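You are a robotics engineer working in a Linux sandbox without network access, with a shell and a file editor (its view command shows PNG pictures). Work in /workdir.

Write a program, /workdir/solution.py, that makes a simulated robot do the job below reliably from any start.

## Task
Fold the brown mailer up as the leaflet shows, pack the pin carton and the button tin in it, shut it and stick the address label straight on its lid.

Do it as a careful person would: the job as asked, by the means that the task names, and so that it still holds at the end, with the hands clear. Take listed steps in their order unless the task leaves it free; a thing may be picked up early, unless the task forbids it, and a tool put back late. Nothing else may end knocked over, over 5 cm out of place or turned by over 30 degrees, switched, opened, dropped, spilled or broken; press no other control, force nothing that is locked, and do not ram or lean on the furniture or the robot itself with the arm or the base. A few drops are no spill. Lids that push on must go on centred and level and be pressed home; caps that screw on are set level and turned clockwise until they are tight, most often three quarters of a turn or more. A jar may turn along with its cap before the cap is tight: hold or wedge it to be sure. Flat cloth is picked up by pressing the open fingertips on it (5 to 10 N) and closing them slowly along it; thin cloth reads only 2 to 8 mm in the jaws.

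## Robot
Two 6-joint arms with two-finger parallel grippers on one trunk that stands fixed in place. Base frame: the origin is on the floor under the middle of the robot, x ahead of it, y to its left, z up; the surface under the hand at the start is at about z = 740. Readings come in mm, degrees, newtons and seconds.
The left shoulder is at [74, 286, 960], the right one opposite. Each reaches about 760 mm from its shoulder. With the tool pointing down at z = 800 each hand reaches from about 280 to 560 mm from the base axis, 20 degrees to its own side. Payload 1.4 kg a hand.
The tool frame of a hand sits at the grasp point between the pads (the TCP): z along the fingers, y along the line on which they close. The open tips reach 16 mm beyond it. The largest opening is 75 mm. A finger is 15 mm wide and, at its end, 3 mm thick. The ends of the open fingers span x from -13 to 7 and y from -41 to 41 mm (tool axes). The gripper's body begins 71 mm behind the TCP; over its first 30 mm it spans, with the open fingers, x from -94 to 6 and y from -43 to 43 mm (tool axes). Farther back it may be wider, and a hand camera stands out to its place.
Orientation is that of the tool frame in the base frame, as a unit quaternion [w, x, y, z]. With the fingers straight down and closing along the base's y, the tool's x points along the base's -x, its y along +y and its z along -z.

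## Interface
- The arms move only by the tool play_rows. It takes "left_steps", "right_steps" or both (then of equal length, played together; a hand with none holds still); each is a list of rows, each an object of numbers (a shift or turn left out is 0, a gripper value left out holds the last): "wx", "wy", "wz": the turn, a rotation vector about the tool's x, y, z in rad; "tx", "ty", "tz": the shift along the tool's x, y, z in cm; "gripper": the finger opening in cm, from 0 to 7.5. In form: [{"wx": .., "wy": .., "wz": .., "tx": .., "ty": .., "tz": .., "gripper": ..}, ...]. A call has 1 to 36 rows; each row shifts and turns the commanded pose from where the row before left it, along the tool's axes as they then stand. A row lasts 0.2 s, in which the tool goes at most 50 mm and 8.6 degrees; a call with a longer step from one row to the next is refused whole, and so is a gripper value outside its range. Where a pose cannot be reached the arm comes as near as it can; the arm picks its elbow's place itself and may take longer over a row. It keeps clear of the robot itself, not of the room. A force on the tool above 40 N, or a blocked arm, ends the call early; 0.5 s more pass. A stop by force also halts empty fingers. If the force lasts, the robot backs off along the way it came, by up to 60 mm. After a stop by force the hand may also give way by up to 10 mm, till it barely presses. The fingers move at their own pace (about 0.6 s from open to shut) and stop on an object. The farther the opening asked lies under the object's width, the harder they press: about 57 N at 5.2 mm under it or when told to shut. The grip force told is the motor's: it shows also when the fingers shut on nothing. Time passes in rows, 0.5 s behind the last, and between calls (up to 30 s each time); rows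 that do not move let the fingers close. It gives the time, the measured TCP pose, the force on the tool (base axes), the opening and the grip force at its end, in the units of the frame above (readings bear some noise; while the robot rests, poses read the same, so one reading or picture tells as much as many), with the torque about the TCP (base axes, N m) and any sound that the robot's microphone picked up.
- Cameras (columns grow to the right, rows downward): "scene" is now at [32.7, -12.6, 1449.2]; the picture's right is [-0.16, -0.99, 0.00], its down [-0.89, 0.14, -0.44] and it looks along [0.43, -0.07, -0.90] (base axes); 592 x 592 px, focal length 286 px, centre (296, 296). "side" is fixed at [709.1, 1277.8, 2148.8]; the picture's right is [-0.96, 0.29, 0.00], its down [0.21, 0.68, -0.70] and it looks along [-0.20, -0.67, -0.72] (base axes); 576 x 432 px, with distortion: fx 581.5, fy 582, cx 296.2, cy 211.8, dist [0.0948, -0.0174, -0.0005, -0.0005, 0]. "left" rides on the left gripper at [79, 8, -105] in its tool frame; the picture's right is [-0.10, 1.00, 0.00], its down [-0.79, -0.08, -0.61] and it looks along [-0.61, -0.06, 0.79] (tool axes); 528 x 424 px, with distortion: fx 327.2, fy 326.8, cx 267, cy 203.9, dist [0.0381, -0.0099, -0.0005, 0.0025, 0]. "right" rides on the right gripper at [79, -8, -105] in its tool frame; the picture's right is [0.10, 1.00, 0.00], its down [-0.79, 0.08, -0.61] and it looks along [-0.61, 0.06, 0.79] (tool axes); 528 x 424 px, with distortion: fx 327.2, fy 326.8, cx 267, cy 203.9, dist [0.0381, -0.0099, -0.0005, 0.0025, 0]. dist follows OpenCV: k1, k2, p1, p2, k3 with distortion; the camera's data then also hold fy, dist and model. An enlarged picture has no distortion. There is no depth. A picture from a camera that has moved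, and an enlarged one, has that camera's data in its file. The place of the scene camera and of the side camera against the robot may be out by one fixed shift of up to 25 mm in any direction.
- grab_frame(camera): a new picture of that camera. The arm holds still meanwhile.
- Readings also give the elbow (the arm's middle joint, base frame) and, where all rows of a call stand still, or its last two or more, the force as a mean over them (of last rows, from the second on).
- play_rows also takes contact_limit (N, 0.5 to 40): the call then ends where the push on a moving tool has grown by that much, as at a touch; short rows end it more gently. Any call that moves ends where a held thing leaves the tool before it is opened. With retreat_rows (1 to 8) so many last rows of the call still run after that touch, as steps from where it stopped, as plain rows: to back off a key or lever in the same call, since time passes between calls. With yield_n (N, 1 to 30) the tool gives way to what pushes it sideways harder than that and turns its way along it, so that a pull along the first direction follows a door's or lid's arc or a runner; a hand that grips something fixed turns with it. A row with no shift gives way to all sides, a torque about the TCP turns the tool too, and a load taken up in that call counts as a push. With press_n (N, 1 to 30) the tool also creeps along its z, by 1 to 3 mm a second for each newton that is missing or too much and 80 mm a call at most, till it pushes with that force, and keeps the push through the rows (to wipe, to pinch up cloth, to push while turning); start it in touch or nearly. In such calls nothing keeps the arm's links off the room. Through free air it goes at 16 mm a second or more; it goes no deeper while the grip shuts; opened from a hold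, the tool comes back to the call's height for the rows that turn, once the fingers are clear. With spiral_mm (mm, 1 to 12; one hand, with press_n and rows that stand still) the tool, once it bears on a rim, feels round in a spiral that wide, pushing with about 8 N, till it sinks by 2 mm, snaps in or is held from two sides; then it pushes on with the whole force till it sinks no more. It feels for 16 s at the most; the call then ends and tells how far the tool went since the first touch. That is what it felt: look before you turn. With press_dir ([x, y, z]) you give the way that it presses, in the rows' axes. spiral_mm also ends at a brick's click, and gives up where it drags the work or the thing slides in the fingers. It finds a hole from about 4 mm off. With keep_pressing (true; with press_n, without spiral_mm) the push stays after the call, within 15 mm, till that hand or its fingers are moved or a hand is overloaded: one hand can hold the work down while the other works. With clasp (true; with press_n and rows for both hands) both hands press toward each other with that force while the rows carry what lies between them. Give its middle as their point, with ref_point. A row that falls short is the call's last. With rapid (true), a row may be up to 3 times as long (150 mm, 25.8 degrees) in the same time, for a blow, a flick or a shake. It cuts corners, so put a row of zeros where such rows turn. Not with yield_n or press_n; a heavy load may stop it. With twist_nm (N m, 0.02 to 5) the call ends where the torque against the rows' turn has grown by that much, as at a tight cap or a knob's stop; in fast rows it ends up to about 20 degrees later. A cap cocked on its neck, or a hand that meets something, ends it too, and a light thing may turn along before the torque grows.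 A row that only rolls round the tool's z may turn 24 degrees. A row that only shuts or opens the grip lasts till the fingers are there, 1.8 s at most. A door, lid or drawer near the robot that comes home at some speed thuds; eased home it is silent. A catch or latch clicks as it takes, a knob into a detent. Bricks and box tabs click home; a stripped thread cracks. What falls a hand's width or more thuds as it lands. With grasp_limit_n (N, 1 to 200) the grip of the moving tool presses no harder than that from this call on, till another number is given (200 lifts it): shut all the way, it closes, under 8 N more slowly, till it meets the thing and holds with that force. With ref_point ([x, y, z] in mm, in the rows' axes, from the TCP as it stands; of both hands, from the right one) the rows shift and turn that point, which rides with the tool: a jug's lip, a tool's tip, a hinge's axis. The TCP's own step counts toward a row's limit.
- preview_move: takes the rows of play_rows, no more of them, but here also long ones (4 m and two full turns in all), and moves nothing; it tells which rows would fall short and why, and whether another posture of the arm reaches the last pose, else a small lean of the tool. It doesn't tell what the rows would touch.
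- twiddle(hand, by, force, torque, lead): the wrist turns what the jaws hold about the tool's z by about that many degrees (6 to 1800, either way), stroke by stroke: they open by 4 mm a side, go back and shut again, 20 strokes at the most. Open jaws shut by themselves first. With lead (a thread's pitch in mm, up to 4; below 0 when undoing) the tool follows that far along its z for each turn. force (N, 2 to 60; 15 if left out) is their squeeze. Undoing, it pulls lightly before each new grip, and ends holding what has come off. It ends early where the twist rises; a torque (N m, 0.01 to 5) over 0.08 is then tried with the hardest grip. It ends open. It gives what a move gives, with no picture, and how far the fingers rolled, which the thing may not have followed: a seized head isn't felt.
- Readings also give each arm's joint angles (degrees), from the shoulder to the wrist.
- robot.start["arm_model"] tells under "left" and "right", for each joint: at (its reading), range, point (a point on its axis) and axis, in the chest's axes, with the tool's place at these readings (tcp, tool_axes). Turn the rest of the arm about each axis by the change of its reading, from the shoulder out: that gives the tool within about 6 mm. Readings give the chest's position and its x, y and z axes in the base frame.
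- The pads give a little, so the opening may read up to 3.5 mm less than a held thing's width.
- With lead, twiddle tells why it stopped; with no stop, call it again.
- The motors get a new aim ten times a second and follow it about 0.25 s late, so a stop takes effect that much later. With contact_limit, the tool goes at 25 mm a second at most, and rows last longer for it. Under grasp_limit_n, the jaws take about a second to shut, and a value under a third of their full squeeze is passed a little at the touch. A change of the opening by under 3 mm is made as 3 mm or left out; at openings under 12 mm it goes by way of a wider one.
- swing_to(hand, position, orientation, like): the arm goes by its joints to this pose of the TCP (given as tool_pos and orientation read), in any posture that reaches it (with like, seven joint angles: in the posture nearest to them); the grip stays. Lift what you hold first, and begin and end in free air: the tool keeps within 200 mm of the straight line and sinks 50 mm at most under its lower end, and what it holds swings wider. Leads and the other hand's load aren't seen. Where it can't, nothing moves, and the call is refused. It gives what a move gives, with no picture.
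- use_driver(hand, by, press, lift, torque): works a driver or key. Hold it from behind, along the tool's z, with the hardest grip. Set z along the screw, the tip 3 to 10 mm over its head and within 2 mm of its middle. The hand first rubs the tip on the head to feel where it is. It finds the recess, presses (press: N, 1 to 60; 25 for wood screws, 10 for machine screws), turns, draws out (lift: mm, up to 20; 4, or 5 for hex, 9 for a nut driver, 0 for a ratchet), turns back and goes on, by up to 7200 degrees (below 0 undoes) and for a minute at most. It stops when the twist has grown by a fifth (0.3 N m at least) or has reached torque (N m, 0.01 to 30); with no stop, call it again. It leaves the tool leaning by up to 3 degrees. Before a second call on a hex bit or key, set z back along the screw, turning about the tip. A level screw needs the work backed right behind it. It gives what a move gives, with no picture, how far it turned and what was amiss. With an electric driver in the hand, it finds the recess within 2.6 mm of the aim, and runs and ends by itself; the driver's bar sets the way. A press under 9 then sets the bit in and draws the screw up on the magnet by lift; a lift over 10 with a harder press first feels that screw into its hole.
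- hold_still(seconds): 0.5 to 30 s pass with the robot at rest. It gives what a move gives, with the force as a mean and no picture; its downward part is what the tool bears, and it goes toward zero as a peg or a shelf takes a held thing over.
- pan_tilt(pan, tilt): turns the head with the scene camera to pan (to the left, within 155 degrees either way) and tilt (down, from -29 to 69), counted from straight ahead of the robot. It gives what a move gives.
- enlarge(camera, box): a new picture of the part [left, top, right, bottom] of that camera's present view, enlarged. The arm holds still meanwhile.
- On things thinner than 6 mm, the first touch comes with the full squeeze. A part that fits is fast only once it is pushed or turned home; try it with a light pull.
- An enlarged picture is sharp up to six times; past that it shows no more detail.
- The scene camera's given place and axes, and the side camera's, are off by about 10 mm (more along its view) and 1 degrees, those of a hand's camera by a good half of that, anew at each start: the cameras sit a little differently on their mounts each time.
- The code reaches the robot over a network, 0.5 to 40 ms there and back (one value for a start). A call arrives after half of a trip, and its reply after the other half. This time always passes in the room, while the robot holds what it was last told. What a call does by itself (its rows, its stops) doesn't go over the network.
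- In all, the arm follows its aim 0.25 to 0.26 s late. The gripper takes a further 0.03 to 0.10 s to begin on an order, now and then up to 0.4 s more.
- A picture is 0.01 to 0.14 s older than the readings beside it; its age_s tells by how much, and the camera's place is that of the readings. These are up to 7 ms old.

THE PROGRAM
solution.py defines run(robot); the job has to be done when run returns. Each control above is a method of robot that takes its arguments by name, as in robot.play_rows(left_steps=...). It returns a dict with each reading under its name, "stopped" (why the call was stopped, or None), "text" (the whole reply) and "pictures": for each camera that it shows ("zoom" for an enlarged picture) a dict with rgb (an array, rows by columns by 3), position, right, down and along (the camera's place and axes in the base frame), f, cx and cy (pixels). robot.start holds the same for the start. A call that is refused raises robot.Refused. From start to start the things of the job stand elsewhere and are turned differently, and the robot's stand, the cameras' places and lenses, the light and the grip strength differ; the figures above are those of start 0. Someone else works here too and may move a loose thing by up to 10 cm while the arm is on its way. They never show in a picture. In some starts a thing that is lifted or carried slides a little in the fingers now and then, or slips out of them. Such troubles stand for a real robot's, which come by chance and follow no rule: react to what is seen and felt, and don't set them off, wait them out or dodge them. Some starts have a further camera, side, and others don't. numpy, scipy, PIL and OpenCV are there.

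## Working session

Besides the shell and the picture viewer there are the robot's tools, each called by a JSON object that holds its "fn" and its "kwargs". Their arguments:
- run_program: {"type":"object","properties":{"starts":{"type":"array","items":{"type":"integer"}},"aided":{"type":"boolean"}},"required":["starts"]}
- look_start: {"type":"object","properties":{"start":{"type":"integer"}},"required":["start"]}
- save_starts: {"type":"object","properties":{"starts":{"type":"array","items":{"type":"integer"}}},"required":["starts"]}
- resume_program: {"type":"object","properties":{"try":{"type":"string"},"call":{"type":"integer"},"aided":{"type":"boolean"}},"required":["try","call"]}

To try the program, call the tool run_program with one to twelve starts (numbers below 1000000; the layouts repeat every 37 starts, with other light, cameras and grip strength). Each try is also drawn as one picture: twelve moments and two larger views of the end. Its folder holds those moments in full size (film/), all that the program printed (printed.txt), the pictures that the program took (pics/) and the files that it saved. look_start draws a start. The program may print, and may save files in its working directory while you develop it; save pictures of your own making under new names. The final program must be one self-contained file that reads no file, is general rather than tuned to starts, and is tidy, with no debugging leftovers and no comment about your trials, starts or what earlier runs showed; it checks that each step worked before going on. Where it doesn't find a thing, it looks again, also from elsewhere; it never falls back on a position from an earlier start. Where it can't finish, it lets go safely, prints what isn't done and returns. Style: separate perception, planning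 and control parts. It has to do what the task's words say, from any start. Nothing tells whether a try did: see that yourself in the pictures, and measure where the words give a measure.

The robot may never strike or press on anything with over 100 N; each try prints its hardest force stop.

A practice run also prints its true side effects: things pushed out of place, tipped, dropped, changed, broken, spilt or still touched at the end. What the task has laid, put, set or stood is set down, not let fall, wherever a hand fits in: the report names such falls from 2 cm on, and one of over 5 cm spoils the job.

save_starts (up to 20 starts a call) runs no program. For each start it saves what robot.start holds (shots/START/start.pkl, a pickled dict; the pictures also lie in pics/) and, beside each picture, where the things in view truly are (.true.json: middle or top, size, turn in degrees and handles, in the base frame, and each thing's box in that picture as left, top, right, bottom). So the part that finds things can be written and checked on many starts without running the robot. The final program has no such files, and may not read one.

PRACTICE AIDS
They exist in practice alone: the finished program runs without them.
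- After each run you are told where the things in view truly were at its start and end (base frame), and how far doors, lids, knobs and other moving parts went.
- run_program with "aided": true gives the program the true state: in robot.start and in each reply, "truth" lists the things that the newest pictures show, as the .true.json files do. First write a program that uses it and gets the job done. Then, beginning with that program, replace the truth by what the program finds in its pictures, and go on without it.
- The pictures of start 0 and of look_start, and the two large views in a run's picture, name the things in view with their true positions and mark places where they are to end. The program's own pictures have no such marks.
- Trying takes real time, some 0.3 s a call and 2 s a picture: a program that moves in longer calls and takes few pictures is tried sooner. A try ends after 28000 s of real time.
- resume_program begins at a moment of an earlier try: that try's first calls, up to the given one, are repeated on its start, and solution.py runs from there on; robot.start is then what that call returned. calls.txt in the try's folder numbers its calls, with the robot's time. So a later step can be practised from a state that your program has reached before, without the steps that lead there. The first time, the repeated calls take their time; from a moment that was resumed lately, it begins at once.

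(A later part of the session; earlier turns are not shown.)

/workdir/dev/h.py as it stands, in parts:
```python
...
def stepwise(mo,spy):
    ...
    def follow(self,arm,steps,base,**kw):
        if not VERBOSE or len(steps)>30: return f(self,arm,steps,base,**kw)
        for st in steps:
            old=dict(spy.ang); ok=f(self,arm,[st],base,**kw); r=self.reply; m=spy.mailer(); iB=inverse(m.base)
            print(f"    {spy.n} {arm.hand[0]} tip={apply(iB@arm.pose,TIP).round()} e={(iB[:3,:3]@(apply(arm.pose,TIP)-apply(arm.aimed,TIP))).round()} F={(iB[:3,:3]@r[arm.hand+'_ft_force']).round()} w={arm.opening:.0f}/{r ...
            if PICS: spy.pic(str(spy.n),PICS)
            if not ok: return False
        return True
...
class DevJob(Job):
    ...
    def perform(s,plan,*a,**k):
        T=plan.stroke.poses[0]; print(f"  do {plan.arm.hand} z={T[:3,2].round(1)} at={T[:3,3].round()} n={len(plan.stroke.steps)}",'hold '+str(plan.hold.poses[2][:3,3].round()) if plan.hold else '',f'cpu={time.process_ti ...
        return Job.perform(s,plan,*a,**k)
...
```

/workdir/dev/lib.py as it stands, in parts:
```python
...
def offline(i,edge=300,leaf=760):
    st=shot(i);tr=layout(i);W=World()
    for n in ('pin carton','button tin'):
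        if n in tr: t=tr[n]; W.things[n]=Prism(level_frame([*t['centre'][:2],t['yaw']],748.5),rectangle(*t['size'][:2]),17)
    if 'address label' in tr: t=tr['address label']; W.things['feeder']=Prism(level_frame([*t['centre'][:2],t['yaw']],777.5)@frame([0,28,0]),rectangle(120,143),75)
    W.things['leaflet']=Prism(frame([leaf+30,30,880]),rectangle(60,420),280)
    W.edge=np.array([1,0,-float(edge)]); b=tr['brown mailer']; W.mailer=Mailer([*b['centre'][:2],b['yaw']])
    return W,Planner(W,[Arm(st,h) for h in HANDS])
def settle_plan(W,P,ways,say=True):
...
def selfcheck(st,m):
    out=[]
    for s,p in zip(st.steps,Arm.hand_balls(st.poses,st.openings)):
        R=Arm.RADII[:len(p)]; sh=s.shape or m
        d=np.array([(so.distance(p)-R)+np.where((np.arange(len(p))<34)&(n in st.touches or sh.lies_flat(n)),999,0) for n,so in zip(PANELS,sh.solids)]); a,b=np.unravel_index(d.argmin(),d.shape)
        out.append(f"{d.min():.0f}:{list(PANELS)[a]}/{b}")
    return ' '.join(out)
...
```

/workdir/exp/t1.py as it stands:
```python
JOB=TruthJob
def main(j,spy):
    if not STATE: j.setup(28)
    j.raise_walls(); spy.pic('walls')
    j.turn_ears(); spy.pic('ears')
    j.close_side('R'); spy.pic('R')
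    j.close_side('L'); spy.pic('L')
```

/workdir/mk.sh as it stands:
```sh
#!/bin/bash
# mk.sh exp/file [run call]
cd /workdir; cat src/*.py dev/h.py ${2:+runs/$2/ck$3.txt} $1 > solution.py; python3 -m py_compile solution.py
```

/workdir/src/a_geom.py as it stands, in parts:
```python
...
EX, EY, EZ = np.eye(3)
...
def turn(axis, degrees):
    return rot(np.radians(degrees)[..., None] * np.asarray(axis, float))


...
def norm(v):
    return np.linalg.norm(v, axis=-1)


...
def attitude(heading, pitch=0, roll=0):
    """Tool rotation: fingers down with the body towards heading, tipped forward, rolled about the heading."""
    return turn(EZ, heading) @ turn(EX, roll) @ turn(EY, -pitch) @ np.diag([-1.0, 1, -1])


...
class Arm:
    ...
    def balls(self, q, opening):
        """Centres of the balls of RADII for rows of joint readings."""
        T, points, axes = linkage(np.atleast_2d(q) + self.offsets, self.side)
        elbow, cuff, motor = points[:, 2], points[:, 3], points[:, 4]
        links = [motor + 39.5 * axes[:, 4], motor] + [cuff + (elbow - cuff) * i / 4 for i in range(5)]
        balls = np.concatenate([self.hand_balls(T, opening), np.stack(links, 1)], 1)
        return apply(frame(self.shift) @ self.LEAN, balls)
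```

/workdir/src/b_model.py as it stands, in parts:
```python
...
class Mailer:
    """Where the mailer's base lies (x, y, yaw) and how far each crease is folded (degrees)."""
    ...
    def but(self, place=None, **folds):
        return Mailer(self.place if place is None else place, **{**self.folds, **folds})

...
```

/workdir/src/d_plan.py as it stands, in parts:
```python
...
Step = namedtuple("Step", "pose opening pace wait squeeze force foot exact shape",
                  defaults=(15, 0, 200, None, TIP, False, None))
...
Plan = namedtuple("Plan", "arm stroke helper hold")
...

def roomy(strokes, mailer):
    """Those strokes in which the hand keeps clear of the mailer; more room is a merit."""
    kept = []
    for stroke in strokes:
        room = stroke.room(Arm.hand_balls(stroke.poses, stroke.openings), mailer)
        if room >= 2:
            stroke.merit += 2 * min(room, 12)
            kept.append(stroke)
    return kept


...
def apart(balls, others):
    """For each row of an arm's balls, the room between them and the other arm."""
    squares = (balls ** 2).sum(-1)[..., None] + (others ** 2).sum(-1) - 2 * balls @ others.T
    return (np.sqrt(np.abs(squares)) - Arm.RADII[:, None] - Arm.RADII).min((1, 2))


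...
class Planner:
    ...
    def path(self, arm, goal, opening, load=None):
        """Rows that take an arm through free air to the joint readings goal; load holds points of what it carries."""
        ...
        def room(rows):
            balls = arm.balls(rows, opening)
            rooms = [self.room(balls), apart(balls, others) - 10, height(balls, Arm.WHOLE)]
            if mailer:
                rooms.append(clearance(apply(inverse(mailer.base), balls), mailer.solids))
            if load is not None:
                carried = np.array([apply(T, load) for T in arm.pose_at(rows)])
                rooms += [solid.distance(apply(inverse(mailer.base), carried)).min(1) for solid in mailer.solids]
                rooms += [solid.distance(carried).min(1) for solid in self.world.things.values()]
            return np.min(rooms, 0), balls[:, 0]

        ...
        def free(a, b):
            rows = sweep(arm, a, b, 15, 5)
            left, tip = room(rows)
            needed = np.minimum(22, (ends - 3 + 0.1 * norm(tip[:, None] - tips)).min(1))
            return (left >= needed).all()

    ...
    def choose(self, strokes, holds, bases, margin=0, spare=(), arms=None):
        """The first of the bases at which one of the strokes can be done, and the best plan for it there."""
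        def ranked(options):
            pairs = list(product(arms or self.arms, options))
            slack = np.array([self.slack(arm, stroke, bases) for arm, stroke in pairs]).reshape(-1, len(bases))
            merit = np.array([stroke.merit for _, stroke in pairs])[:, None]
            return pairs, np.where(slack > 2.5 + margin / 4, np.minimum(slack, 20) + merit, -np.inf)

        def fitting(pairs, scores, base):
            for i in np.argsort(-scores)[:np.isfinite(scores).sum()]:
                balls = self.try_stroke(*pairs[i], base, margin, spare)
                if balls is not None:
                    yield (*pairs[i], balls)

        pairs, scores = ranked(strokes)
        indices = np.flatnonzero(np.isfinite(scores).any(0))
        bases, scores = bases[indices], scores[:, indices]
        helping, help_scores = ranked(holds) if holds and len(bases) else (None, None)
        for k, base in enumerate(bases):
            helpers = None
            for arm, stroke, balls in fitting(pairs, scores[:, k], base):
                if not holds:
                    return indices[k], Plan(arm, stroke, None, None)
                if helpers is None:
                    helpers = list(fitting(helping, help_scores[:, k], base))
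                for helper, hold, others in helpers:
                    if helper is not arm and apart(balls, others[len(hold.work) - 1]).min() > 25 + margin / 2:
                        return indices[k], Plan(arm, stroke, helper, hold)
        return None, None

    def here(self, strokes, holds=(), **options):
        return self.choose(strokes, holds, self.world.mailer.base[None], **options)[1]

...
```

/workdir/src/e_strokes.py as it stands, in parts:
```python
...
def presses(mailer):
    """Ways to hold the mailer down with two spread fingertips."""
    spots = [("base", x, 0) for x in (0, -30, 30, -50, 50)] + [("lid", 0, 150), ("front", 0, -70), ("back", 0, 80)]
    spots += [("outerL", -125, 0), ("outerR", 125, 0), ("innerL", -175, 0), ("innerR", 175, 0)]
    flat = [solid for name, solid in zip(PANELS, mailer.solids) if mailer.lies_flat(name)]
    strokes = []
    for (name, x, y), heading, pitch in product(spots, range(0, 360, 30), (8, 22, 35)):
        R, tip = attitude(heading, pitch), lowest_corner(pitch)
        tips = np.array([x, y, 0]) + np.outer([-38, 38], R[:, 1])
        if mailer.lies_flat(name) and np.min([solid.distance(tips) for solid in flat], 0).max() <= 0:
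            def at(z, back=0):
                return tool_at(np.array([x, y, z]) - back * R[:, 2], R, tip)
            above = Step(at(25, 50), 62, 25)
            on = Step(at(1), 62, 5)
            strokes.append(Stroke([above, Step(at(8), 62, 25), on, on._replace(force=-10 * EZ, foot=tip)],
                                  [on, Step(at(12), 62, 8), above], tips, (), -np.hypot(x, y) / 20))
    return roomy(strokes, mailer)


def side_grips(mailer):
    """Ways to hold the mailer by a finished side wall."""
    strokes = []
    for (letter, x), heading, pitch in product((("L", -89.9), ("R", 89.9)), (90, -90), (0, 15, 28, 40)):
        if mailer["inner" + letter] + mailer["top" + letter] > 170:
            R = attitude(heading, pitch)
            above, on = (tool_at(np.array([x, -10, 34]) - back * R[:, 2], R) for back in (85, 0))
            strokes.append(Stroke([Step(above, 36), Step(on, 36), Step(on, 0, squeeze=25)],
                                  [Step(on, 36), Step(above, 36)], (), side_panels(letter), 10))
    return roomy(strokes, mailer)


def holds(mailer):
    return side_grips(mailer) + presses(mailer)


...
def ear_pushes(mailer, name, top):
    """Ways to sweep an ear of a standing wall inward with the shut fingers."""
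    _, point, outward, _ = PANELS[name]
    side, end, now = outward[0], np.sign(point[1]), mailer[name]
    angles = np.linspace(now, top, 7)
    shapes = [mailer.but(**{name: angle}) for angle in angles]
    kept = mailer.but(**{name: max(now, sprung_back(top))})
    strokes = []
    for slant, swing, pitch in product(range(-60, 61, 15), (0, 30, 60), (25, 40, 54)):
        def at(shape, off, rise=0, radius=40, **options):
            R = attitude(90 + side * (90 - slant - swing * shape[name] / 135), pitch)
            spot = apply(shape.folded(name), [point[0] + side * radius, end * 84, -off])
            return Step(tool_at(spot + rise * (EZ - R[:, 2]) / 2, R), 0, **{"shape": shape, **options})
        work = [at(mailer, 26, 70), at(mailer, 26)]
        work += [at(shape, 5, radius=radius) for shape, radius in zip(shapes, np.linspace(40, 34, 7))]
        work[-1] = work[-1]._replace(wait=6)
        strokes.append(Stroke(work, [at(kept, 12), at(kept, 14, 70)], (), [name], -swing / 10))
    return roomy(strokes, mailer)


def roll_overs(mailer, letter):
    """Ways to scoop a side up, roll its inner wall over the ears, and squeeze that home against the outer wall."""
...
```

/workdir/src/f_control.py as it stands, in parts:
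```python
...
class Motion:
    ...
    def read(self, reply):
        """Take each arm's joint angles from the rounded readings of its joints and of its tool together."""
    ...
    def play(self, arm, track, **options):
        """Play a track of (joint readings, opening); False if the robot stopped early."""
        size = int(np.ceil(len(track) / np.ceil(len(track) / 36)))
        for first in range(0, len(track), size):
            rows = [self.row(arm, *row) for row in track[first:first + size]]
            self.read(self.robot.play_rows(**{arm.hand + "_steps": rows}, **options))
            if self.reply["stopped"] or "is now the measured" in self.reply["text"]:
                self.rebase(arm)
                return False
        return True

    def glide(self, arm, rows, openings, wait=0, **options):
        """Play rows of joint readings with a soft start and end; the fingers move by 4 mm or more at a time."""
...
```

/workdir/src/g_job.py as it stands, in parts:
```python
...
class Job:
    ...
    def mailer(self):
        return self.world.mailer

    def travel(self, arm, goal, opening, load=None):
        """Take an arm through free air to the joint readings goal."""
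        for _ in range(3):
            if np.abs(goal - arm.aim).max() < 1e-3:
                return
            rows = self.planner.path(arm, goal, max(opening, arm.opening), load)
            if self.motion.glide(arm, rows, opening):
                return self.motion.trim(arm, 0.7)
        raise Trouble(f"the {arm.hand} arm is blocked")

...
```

```bash
cd /workdir && python3 - <<'E'
s=open('src/d_plan.py').read()
s=s.replace("            return np.min(rooms, 0), balls[:, 0]","            return np.array(rooms), balls[:, 0]")
s=s.replace("needed = np.minimum(22, (ends - 3 + 0.1 * norm(tip[:, None] - tips)).min(1))","needed = np.minimum(25, (ends[:, None] - 3 + 0.1 * norm(tip[:, None] - tips)).min(2))")
s=s.replace("stroke.merit += 2 * min(room, 12)","stroke.merit += 2 * min(room, 10) + min(room, 22)")
a=s.index("                for helper, hold, others in helpers:"); b=s.index("        return None, None")
s=s[:a]+'''                pairings = [(apart(balls, others[len(hold.work) - 1]).min(), rank, helper, hold)
                            for rank, (helper, hold, others) in enumerate(helpers) if helper is not arm]
                pairings = [each for each in pairings if each[0] > 25 + margin / 2]
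                if pairings:
                    return indices[k], Plan(arm, stroke, *max(pairings, key=lambda p: min(p[0], 70) - p[1] / 2)[2:])
'''+s[b:]
open('src/d_plan.py','w').write(s)
s=open('src/g_job.py').read()
s=s.replace('''            rows = self.planner.path(arm, goal, max(opening, arm.opening), load)
            if self.motion.glide(arm, rows, opening):''','''            narrow = min(opening, arm.opening)
            rows = self.planner.path(arm, goal, narrow, load)
            if self.motion.glide(arm, np.vstack([rows, goal]), [narrow] * len(rows) + [opening]):''')
open('src/g_job.py','w').write(s)
s=open('src/f_control.py').read()
s=s.replace('''if self.reply["stopped"] or "is now the measured" in self.reply["text"]:''','''if self.reply["stopped"] or any(words in self.reply["text"] for words in ("now the measured", "out of reach")):''')
open('src/f_control.py','w').write(s)
s=open('src/e_strokes.py').read()
s=s.replace('''    for slant, swing, pitch in product(range(-60, 61, 15), (0, 30, 60), (25, 40, 54)):
        def at(shape, off, rise=0, radius=40, **options):
            R = attitude(90 + side * (90 - slant - swing * shape[name] / 135), pitch)''','''    for slant, swing, lean, twist in product((-30, 0, 25, 50), (0, 35), (25, 42, 56), range(0, 360, 30)):
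        def at(shape, off, rise=0, radius=40, **options):
            R = attitude(90 + side * (90 - slant - swing * shape[name] / 135), lean) @ turn(EZ, twist)''')
s=s.replace("Step(on, 0, squeeze=25)],","Step(on, 0, squeeze=25),\n                                   Step(on, 0, squeeze=25, force=-8 * EZ)],").replace("[Step(on, 36), Step(above, 36)]","[Step(on, 0, squeeze=25), Step(on, 36), Step(above, 36)]")
open('src/e_strokes.py','w').write(s)
E
cat > /tmp/b.py <<'E'
exec(open('/workdir/dev/lib.py').read())
W,P=offline(28,320)
W.mailer=Mailer([530,9,171],front=80,back=78,innerL=43)
for e in ('back_earR','front_earR','back_earL','front_earL'):
    t=time.time();S=ear_pushes(W.mailer,e,138);print(e,len(S),np.sort([s.merit for s in S])[::-1][[0,5,20]],time.time()-t)
    p=settle_plan(W,P,lambda m:(ear_pushes(m,e,138),holds(m))); print(selfcheck(p.stroke,W.mailer),'|',selfcheck(p.hold,W.mailer)); W.mailer=W.mailer.but(**{e:80})
E
python3 /tmp/b.py
```

```text
back_earR 97 [39.3 38.  33.2] 1.5291540622711182
 ok right [-0.8  0.  -0.6] [172.2  85.7  87.5] [530.   9. 171.] hold [-0.  -3.9 17.8] 2.1
33:wingR/1 42:innerR/36 39:back/1 37:back/3 34:back/3 31:back/3 27:front_earR/28 24:front_earR/28 18:back/2 32:front_earR/28 44:wingR/3 | 32:front/8 23:front/32 20:front/32 20:front/32 20:front/32 25:front/32 32:front/8
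front_earR 133 [41.  37.8 33.7] 1.576979398727417
 ok right [-0.7 -0.4 -0.6] [166.5 -63.7  88.5] [530.   9. 171.] hold [-28.1  -3.3  17.8] 2.0
62:front/1 16:innerR/49 19:innerR/49 20:innerR/49 25:innerR/49 30:back_earR/9 18:back_earR/21 15:back_earR/27 15:back_earR/27 26:back_earR/9 53:back_earR/3 | 22:front/2 9:front/32 4:front/32 4:front/32 4:front/32 12:front/32 22:front/2
back_earL 52 [35.7 32.9 27.1] 1.510979413986206
   drag right [430.   0. 270.] grip 3.3
 ok left [ 0.6  0.3 -0.7] [-160.8   71.2   96.8] [430.   0. 270.] hold [175.    0.   18.3] 2.0
21:wingL/9 21:innerL/32 19:innerL/30 21:innerL/22 22:innerL/22 27:innerL/28 30:back/1 28:back/1 21:back/1 28:innerL/28 60:wingL/5 | 53:wingR/29 25:wingR/34 23:wingR/34 23:wingR/34 23:wingR/34 25:wingR/34 53:wingR/29
front_earL 96 [39.  35.8 32.2] 1.4312944412231445
 ok left [ 0.4  0.  -0.9] [-151.5  -84.8  106.3] [430.   0. 270.] hold [178.6   2.1  17.7] 2.0
49:front/4 21:front/17 23:front/17 30:front/17 28:back_earL/16 24:back_earL/10 22:back_earL/18 26:back_earL/18 19:front/3 20:back_earL/10 54:tuck/36 | 35:wingR/32 31:wingR/32 34:wingR/32 34:wingR/32 34:wingR/32 30:wingR/32 35:wingR/32
```

```bash
cd /workdir && python3 - <<'E'
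s=open('src/d_plan.py').read()
s=s.replace("def roomy(strokes, mailer):","def roomy(strokes, mailer, least=2):").replace("if room >= 2:","if room >= least:")
open('src/d_plan.py','w').write(s)
s=open('src/e_strokes.py').read()
s=s.replace("-np.hypot(x, y) / 20))\n    return roomy(strokes, mailer)","-np.hypot(x, y) / 30))\n    return roomy(strokes, mailer, 10)")
s=s.replace("[name], -swing / 10))\n    return roomy(strokes, mailer)","[name], -swing / 10))\n    return roomy(strokes, mailer, 7)")
open('src/e_strokes.py','w').write(s)
E
./mk.sh exp/t1.py 047_start28 99
```

```text
(no output)
```

{"fn": "resume_program", "kwargs": {"try": "047_start28", "call": 99, "aided": true}}

```text
start 28: the program ran to its end; ended at 865 s after 179 calls; force stops 0; side effects: none; picture: runs/049_start28/film.png
truly, at the start (base frame, mm): brown mailer middle [403.0, -1.0, 741.0], turned -98.0 degrees; pin carton middle [676.0, 223.0, 748.0], turned -140.0 degrees; brown mailer inside top [406.0, -2.0, 743.0], turned -98.0 degrees; button tin middle [388.0, 336.0, 748.0], turned 18.0 degrees; address label middle [608.0, -337.0, 815.0], turned -78.0 degrees; brown mailer right front ear middle [307.0, -103.0, 741.0], turned to -0.0 degrees (shut 90.0, open 0.0); brown mailer left front ear middle [337.0, 122.0, 741.0], turned to -0.0 degrees (shut 90.0, open 0.0); brown mailer right outer wall middle [386.0, -123.0, 741.0], turned to -0.0 degrees (shut 90.0, open 0.0); brown mailer left wall top middle [423.0, 152.0, 741.0], turned to 0.0 degrees (shut 90.0, open 0.0); brown mailer left inner wall middle [427.0, 184.0, 741.0], turned to 0.0 degrees (shut 90.0, open 0.0); brown mailer left outer wall middle [419.0, 120.0, 741.0], turned to -0.0 degrees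 (shut 90.0, open 0.0); brown mailer right wall top middle [382.0, -155.0, 741.0], turned to 0.0 degrees (shut 90.0, open 0.0); brown mailer front wall middle [321.0, 10.0, 741.0], turned to -0.0 degrees (shut 90.0, open 0.0); brown mailer right inner wall middle [378.0, -186.0, 741.0], turned to 0.0 degrees (shut 90.0, open 0.0); brown mailer right back ear middle [468.0, -125.0, 741.0], turned to 0.0 degrees (shut 90.0, open 0.0); brown mailer left back ear middle [498.0, 101.0, 741.0], turned to 0.0 degrees (shut 90.0, open 0.0)
truly, at the end (base frame, mm): brown mailer middle [453.0, 36.0, 742.0], turned -84.0 degrees; pin carton middle [676.0, 223.0, 748.0], turned -140.0 degrees; brown mailer inside top [457.0, 36.0, 743.0], turned -84.0 degrees; button tin middle [388.0, 336.0, 748.0], turned 18.0 degrees; address label middle [608.0, -337.0, 815.0], turned -78.0 degrees; brown mailer left front ear middle [408.0, 127.0, 772.0], turned to 77.1 degrees (shut 90.0, open 0.0); brown mailer left back ear middle [490.0, 138.0, 777.0], turned to 72.5 degrees (shut 90.0, open 0.0); brown mailer left inner wall middle [433.0, 214.0, 761.0], turned to 42.4 degrees (shut 90.0, open 0.0); brown mailer left outer wall middle [439.0, 158.0, 742.0], turned to -0.0 degrees (shut 90.0, open 0.0); brown mailer left wall top middle [436.0, 190.0, 742.0], turned to 0.9 degrees (shut 90.0, open 0.0); brown mailer left lid wing middle [551.0, 151.0, 838.0], turned to -0.0 degrees (shut 90.0, open 0.0); brown mailer front wall middle [395.0, 29.0, 770.0], turned to 81.7 degrees (shut 90.0, open 0.0); brown mailer back wall middle [521.0, 43.0, 767.0], turned to 60.1 degrees (shut 90.0, open 0.0); brown mailer lid middle [562.0, 48.0, 837.0], turned to -0.5 degrees (shut 90.0, open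 0.0); brown mailer tuck flap middle [601.0, 52.0, 904.0], turned to -0.0 degrees (shut 90.0, open 0.0); brown mailer right back ear middle [510.0, -45.0, 777.0], turned to 97.7 degrees (shut 90.0, open 0.0)
truly, parts that move: brown mailer right front ear turns from 90 (shut) to 0 (open) degrees: -0 at the start, -3.4 to 135 on the way, 80.5 at the end; brown mailer left front ear turns from 90 (shut) to 0 (open) degrees: -0 at the start, -4.3 to 132.7 on the way, 77.1 at the end; brown mailer right outer wall turns from 90 (shut) to 0 (open) degrees: -0 at the start, -1.5 to 94.3 on the way, 51.7 at the end; brown mailer left wall top turns from 90 (shut) to 0 (open) degrees: 0 at the start, 0 to 1.3 on the way, 0.9 at the end; brown mailer left inner wall turns from 90 (shut) to 0 (open) degrees: 0 at the start, 0 to 43.1 on the way, 42.4 at the end; brown mailer left outer wall turns from 90 (shut) to 0 (open) degrees: -0 at the start, -0 to 0.6 on the way, -0 at the end; brown mailer right wall top turns from 90 (shut) to 0 (open) degrees: 0 at the start, -4.7 to 44.8 on the way, 23.7 at the end; brown mailer front wall turns from 90 (shut) to 0 (open) degrees: -0 at the start, -0 to 137.8 on the way, 81.7 at the end
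  91. -134.   76.] n=24  cpu=2
#108 t=330 [532.   1. 171.] front=41 back=76 iL=43 
  do left z=[-0.8  0.5 -0.4] at=[ 193. -119.   62.] n=17  cpu=3
#118 t=361 [531.   8. 171.] front=82 back=76 iL=43 
  do right z=[-0.7  0.1 -0.7] at=[116. -66.  92.] n=29  cpu=7
#134 t=396 [435.   1. -90.] front=79 back=73 iL=43 
  do right z=[-0.4  0.5 -0.7] at=[152.  62.  94.] n=11 hold [-50.   0.  18.] cpu=9
#144 t=437 [435.   1. -90.] front=79 back=69 beR=78 iL=43 
  do right z=[-0.4  0.  -0.9] at=[152. -85. 106.] n=11 hold [-50.   0.  18.] cpu=11
#152 t=466 [435.   1. -90.] front=72 back=69 beR=78 feR=79 iL=43 
  do left z=[ 0.4  0.5 -0.7] at=[-151.   64.   92.] n=11 hold [179.  -0.  18.] cpu=13
#162 t=506 [435.   1. -90.] front=72 back=67 beR=78 feR=79 iL=43 beL=73 
  do left z=[ 0.4  0.  -0.9] at=[-151.  -89.  101.] n=11 hold [175.   0.  18.] cpu=15
#171 t=539 [436.   1. -90.] front=76 back=67 beR=78 feR=79 iL=43 beL=73 feL=78 
  do right z=[-0.   0.2 -1. ] at=[187. -38.  75.] n=12  cpu=16
#185 t=580 [435.   7. -90.] front=76 back=67 beR=78 feR=79 iL=43 beL=73 feL=77 
  do right z=[-0.1  0.2 -1. ] at=[187. -38.  75.] n=12  cpu=17
#199 t=621 [435.  12. -90.] front=76 back=67 beR=78 feR=79 iL=43 beL=73 feL=77 
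  do right z=[-0.1  0.2 -1. ] at=[187. -38.  75.] n=12  cpu=18
#213 t=662 [435.  18. -90.] front=76 back=67 iR=7 beR=77 feR=79 iL=43 beL=73 feL=77 
  do right z=[-0.1  0.2 -1. ] at=[189. -38.  74.] n=12  cpu=18
#227 t=702 [432.  24. -89.] front=76 back=68 iR=12 beR=77 feR=79 iL=43 beL=73 feL=77 
  do right z=[-0.1  0.2 -1. ] at=[188. -38.  74.] n=12  cpu=19
#241 t=744 [433.  34. -90.] front=76 back=68 iR=14 beR=77 feR=78 iL=43 beL=73 feL=77 
  do right z=[-0.6  0.4 -0.7] at=[254.  -5.  65.] n=14 hold [-129.    0.   18.] cpu=20
#251 t=780 [436.  39. -89.] front=75 back=68 oR=48 tR=22 iR=62 beR=78 feR=79 iL=42 beL=72 feL=77 
  do right z=[-0.6  0.4 -0.7] at=[116.  -5. 177.] n=10 hold [-129.    0.   18.] cpu=20
#260 t=808 [445.  43. -85.] front=82 back=61 oR=51 tR=22 iR=62 beR=95 feR=80 iL=42 beL=72 feL=77 
  do right z=[-0.6  0.4 -0.7] at=[111.  -5. 177.] n=10 hold [-129.    0.   18.] cpu=21
#269 t=836 [451.  38. -84.] front=82 back=60 oR=53 tR=22 iR=62 beR=100 feR=80 iL=42 beL=72 feL=77 
  do right z=[-0.6  0.4 -0.7] at=[106.  -5. 177.] n=10 hold [-129.    0.   18.] cpu=21
#278 t=865 [453.  36. -84.] front=82 back=60 oR=52 tR=24 iR=62 beR=98 feR=80 iL=42 beL=72 feL=77 
le(what + " did not work")
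<run_path>.Trouble: rolling a side over did not work

real 604 cpu 21
```

```bash
cd /workdir && cat > exp/t6.py <<'E'
JOB=TruthJob
VERBOSE=True; PICS=('side',)
def main(j,spy):
    j.perform(j.planner.here(roll_overs(j.mailer,'R'),holds(j.mailer)))
E
sed -i "s/if PICS: spy.pic(str(spy.n),PICS)/if PICS and len(steps)>3: spy.pic(str(spy.n),PICS,rad=150)/" dev/h.py; ./mk.sh exp/t6.py 049_start28 241
```

```text
(no output)
```

{"fn": "resume_program", "kwargs": {"try": "049_start28", "call": 241, "aided": true}}

```text
start 28: the program ran to its end; ended at 802 s after 36 calls; force stops 0; side effects: none; picture: runs/050_start28/film.png
truly, at the start (base frame, mm): brown mailer middle [403.0, -1.0, 741.0], turned -98.0 degrees; pin carton middle [676.0, 223.0, 748.0], turned -140.0 degrees; brown mailer inside top [406.0, -2.0, 743.0], turned -98.0 degrees; button tin middle [388.0, 336.0, 748.0], turned 18.0 degrees; address label middle [608.0, -337.0, 815.0], turned -78.0 degrees; brown mailer right front ear middle [307.0, -103.0, 741.0], turned to -0.0 degrees (shut 90.0, open 0.0); brown mailer left front ear middle [337.0, 122.0, 741.0], turned to -0.0 degrees (shut 90.0, open 0.0); brown mailer right outer wall middle [386.0, -123.0, 741.0], turned to -0.0 degrees (shut 90.0, open 0.0); brown mailer left wall top middle [423.0, 152.0, 741.0], turned to 0.0 degrees (shut 90.0, open 0.0); brown mailer left inner wall middle [427.0, 184.0, 741.0], turned to 0.0 degrees (shut 90.0, open 0.0); brown mailer left outer wall middle [419.0, 120.0, 741.0], turned to -0.0 degrees (shut 90.0, open 0.0); brown mailer right wall top middle [382.0, -155.0, 741.0], turned to 0.0 degrees (shut 90.0, open 0.0); brown mailer front wall middle [321.0,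 10.0, 741.0], turned to -0.0 degrees (shut 90.0, open 0.0); brown mailer right inner wall middle [378.0, -186.0, 741.0], turned to 0.0 degrees (shut 90.0, open 0.0); brown mailer right back ear middle [468.0, -125.0, 741.0], turned to 0.0 degrees (shut 90.0, open 0.0); brown mailer left back ear middle [498.0, 101.0, 741.0], turned to 0.0 degrees (shut 90.0, open 0.0)
truly, at the end (base frame, mm): brown mailer middle [436.0, 41.0, 742.0], turned -89.0 degrees; pin carton middle [676.0, 223.0, 748.0], turned -140.0 degrees; brown mailer inside top [440.0, 41.0, 743.0], turned -89.0 degrees; button tin middle [388.0, 336.0, 748.0], turned 18.0 degrees; address label middle [608.0, -337.0, 815.0], turned -78.0 degrees; brown mailer left front ear middle [396.0, 135.0, 774.0], turned to 77.1 degrees (shut 90.0, open 0.0); brown mailer left back ear middle [478.0, 139.0, 776.0], turned to 72.5 degrees (shut 90.0, open 0.0); brown mailer left outer wall middle [434.0, 163.0, 741.0], turned to -0.0 degrees (shut 90.0, open 0.0); brown mailer left inner wall middle [433.0, 220.0, 761.0], turned to 42.5 degrees (shut 90.0, open 0.0); brown mailer left lid wing middle [530.0, 146.0, 844.0], turned to -0.0 degrees (shut 90.0, open 0.0); brown mailer left wall top middle [434.0, 196.0, 742.0], turned to 0.9 degrees (shut 90.0, open 0.0); brown mailer front wall middle [375.0, 40.0, 769.0], turned to 76.0 degrees (shut 90.0, open 0.0); brown mailer back wall middle [501.0, 42.0, 769.0], turned to 68.0 degrees (shut 90.0, open 0.0); brown mailer lid middle [532.0, 42.0, 844.0], turned to 0.1 degrees (shut 90.0, open 0.0); brown mailer tuck flap middle [561.0, 43.0, 916.0], turned to -0.0 degrees (shut 90.0, open 0.0); brown mailer right front ear middle [400.0, -54.0, 774.0], turned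 to 79.0 degrees (shut 90.0, open 0.0)
truly, parts that move: brown mailer right front ear turns from 90 (shut) to 0 (open) degrees: -0 at the start, -3.4 to 135 on the way, 79 at the end; brown mailer left front ear turns from 90 (shut) to 0 (open) degrees: -0 at the start, -4.3 to 132.7 on the way, 77.1 at the end; brown mailer right outer wall turns from 90 (shut) to 0 (open) degrees: -0 at the start, -1.5 to 95 on the way, 49.3 at the end; brown mailer left wall top turns from 90 (shut) to 0 (open) degrees: 0 at the start, 0 to 1.1 on the way, 0.9 at the end; brown mailer left inner wall turns from 90 (shut) to 0 (open) degrees: 0 at the start, 0 to 42.8 on the way, 42.5 at the end; brown mailer left outer wall turns from 90 (shut) to 0 (open) degrees: -0 at the start, -0 to 0.3 on the way, -0 at the end; brown mailer right wall top turns from 90 (shut) to 0 (open) degrees: 0 at the start, -4.7 to 30.6 on the way, 13.7 at the end; brown mailer front wall turns from 90 (shut) to 0 (open) degrees: -0 at the start, -0 to 137.8 on the way, 76 at the end
  do right z=[-0.6  0.4 -0.7] at=[254.  -5.  65.] n=14 hold [-129.    0.   18.] cpu=1
    244 l tip=[-132.   -1.    7.] e=[-1. -1. -2.] F=[-0. -3.  2.] w=62/0 B=[0. 0.],0,0 
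    245 l tip=[-133.   -1.    2.] e=[-1. -0.  0.] F=[ 1. -2.  3.] w=62/0 B=[0. 0.],0,0 
    246 l tip=[-134.   -1.    1.] e=[2. 1. 5.] F=[ 1. -2. 14.] w=62/0 B=[0. 0.],0,0 
    248 r tip=[235.   2.   8.] e=[-1.  1.  2.] F=[ 1. -1.  3.] w=0/41 B=[0. 0.],0,0 
    251 r tip=[210.  -1.   1.] e=[15. -2. -5.] F=[22. -7. 18.] w=0/42 B=[-1.  1.],0,0 iR=12 tR=-3
    253 r tip=[197.   2.  34.] e=[ 8.  6. -3.] F=[ 3.  1. -2.] w=0/41 B=[-7.  3.],1,0 iR=34 tR=10
    255 r tip=[169.   1.  63.] e=[ 3.  5. -1.] F=[ 3.  1. -4.] w=20/0 B=[-7.  3.],1,0 iR=44 tR=14 oR=24
    257 r tip=[138.  -1.  69.] e=[0. 3. 1.] F=[ 3. -4.  2.] w=50/0 B=[-7.  3.],1,0 iR=42 tR=9 oR=60 feR=80
    259 r tip=[106.  -1.  68.] e=[-3.  2.  5.] F=[ 4. -4.  3.] w=50/0 B=[-7.  3.],1,0 iR=40 oR=84 feR=88 beR=87
    261 r tip=[83. -1. 55.] e=[-3.  2.  4.] F=[ 4. -4.  4.] w=47/0 B=[-7.  3.],1,0 tR=26 iR=54 oR=95 feR=111 beR=103
    263 r tip=[81.  3. 46.] e=[-6.  6.  5.] F=[ 2. -3.  3.] w=36/0 B=[-7.  3.],1,0 tR=30 iR=94 oR=89 feR=89 beR=89
    265 r tip=[84.  3. 41.] e=[-9.  6. 10.] F=[ 2. -0. 16.] w=24/15 B=[-7.  3.],1,0 iR=111
    267 r tip=[87.  4. 38.] e=[-10.   7.  15.] F=[ 1. -7. 27.] w=22/45 B=[-7.  3.],1,0 iR=115
    269 r tip=[87.  4. 38.] e=[-10.   7.  15.] F=[ 2. -8. 27.] w=22/46 B=[-7.  3.],1,0 
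    271 r tip=[83.  7. 35.] e=[-14.  10.  10.] F=[-4.  0.  9.] w=31/6 B=[-7.  3.],1,0 iR=112 tR=29
   ! 272 ['stopped in row 6 (right hand): the held thing left the tool; the commanded pose is now the measured one']
    272 r tip=[96. -2. 74.] e=[-0. -0. -1.] F=[ 0.  0. -0.] w=29/0 B=[-7.  3.],1,0 iR=82 tR=17 oR=68 feR=82 beR=80
    273 r tip=[ 97.  -3. 112.] e=[-0.  0. -1.] F=[-1.  1. -3.] w=29/0 B=[-7.  3.],1,0 iR=67 tR=14 feR=79 oR=49 beR=78
    275 l tip=[-125.    0.    9.] e=[-1.  1.  7.] F=[-1. -1. -1.] w=62/0 B=[-7.  3.],1,0 
    276 l tip=[-126.   -1.   18.] e=[-2.  0.  5.] F=[ 1.  1. -3.] w=62/0 B=[-7.  3.],1,0 
    277 l tip=[-120.    0.   81.] e=[-2.  1.  5.] F=[-1.  1. -3.] w=62/0 B=[-7.  3.],1,0 
real 67 cpu 2
```

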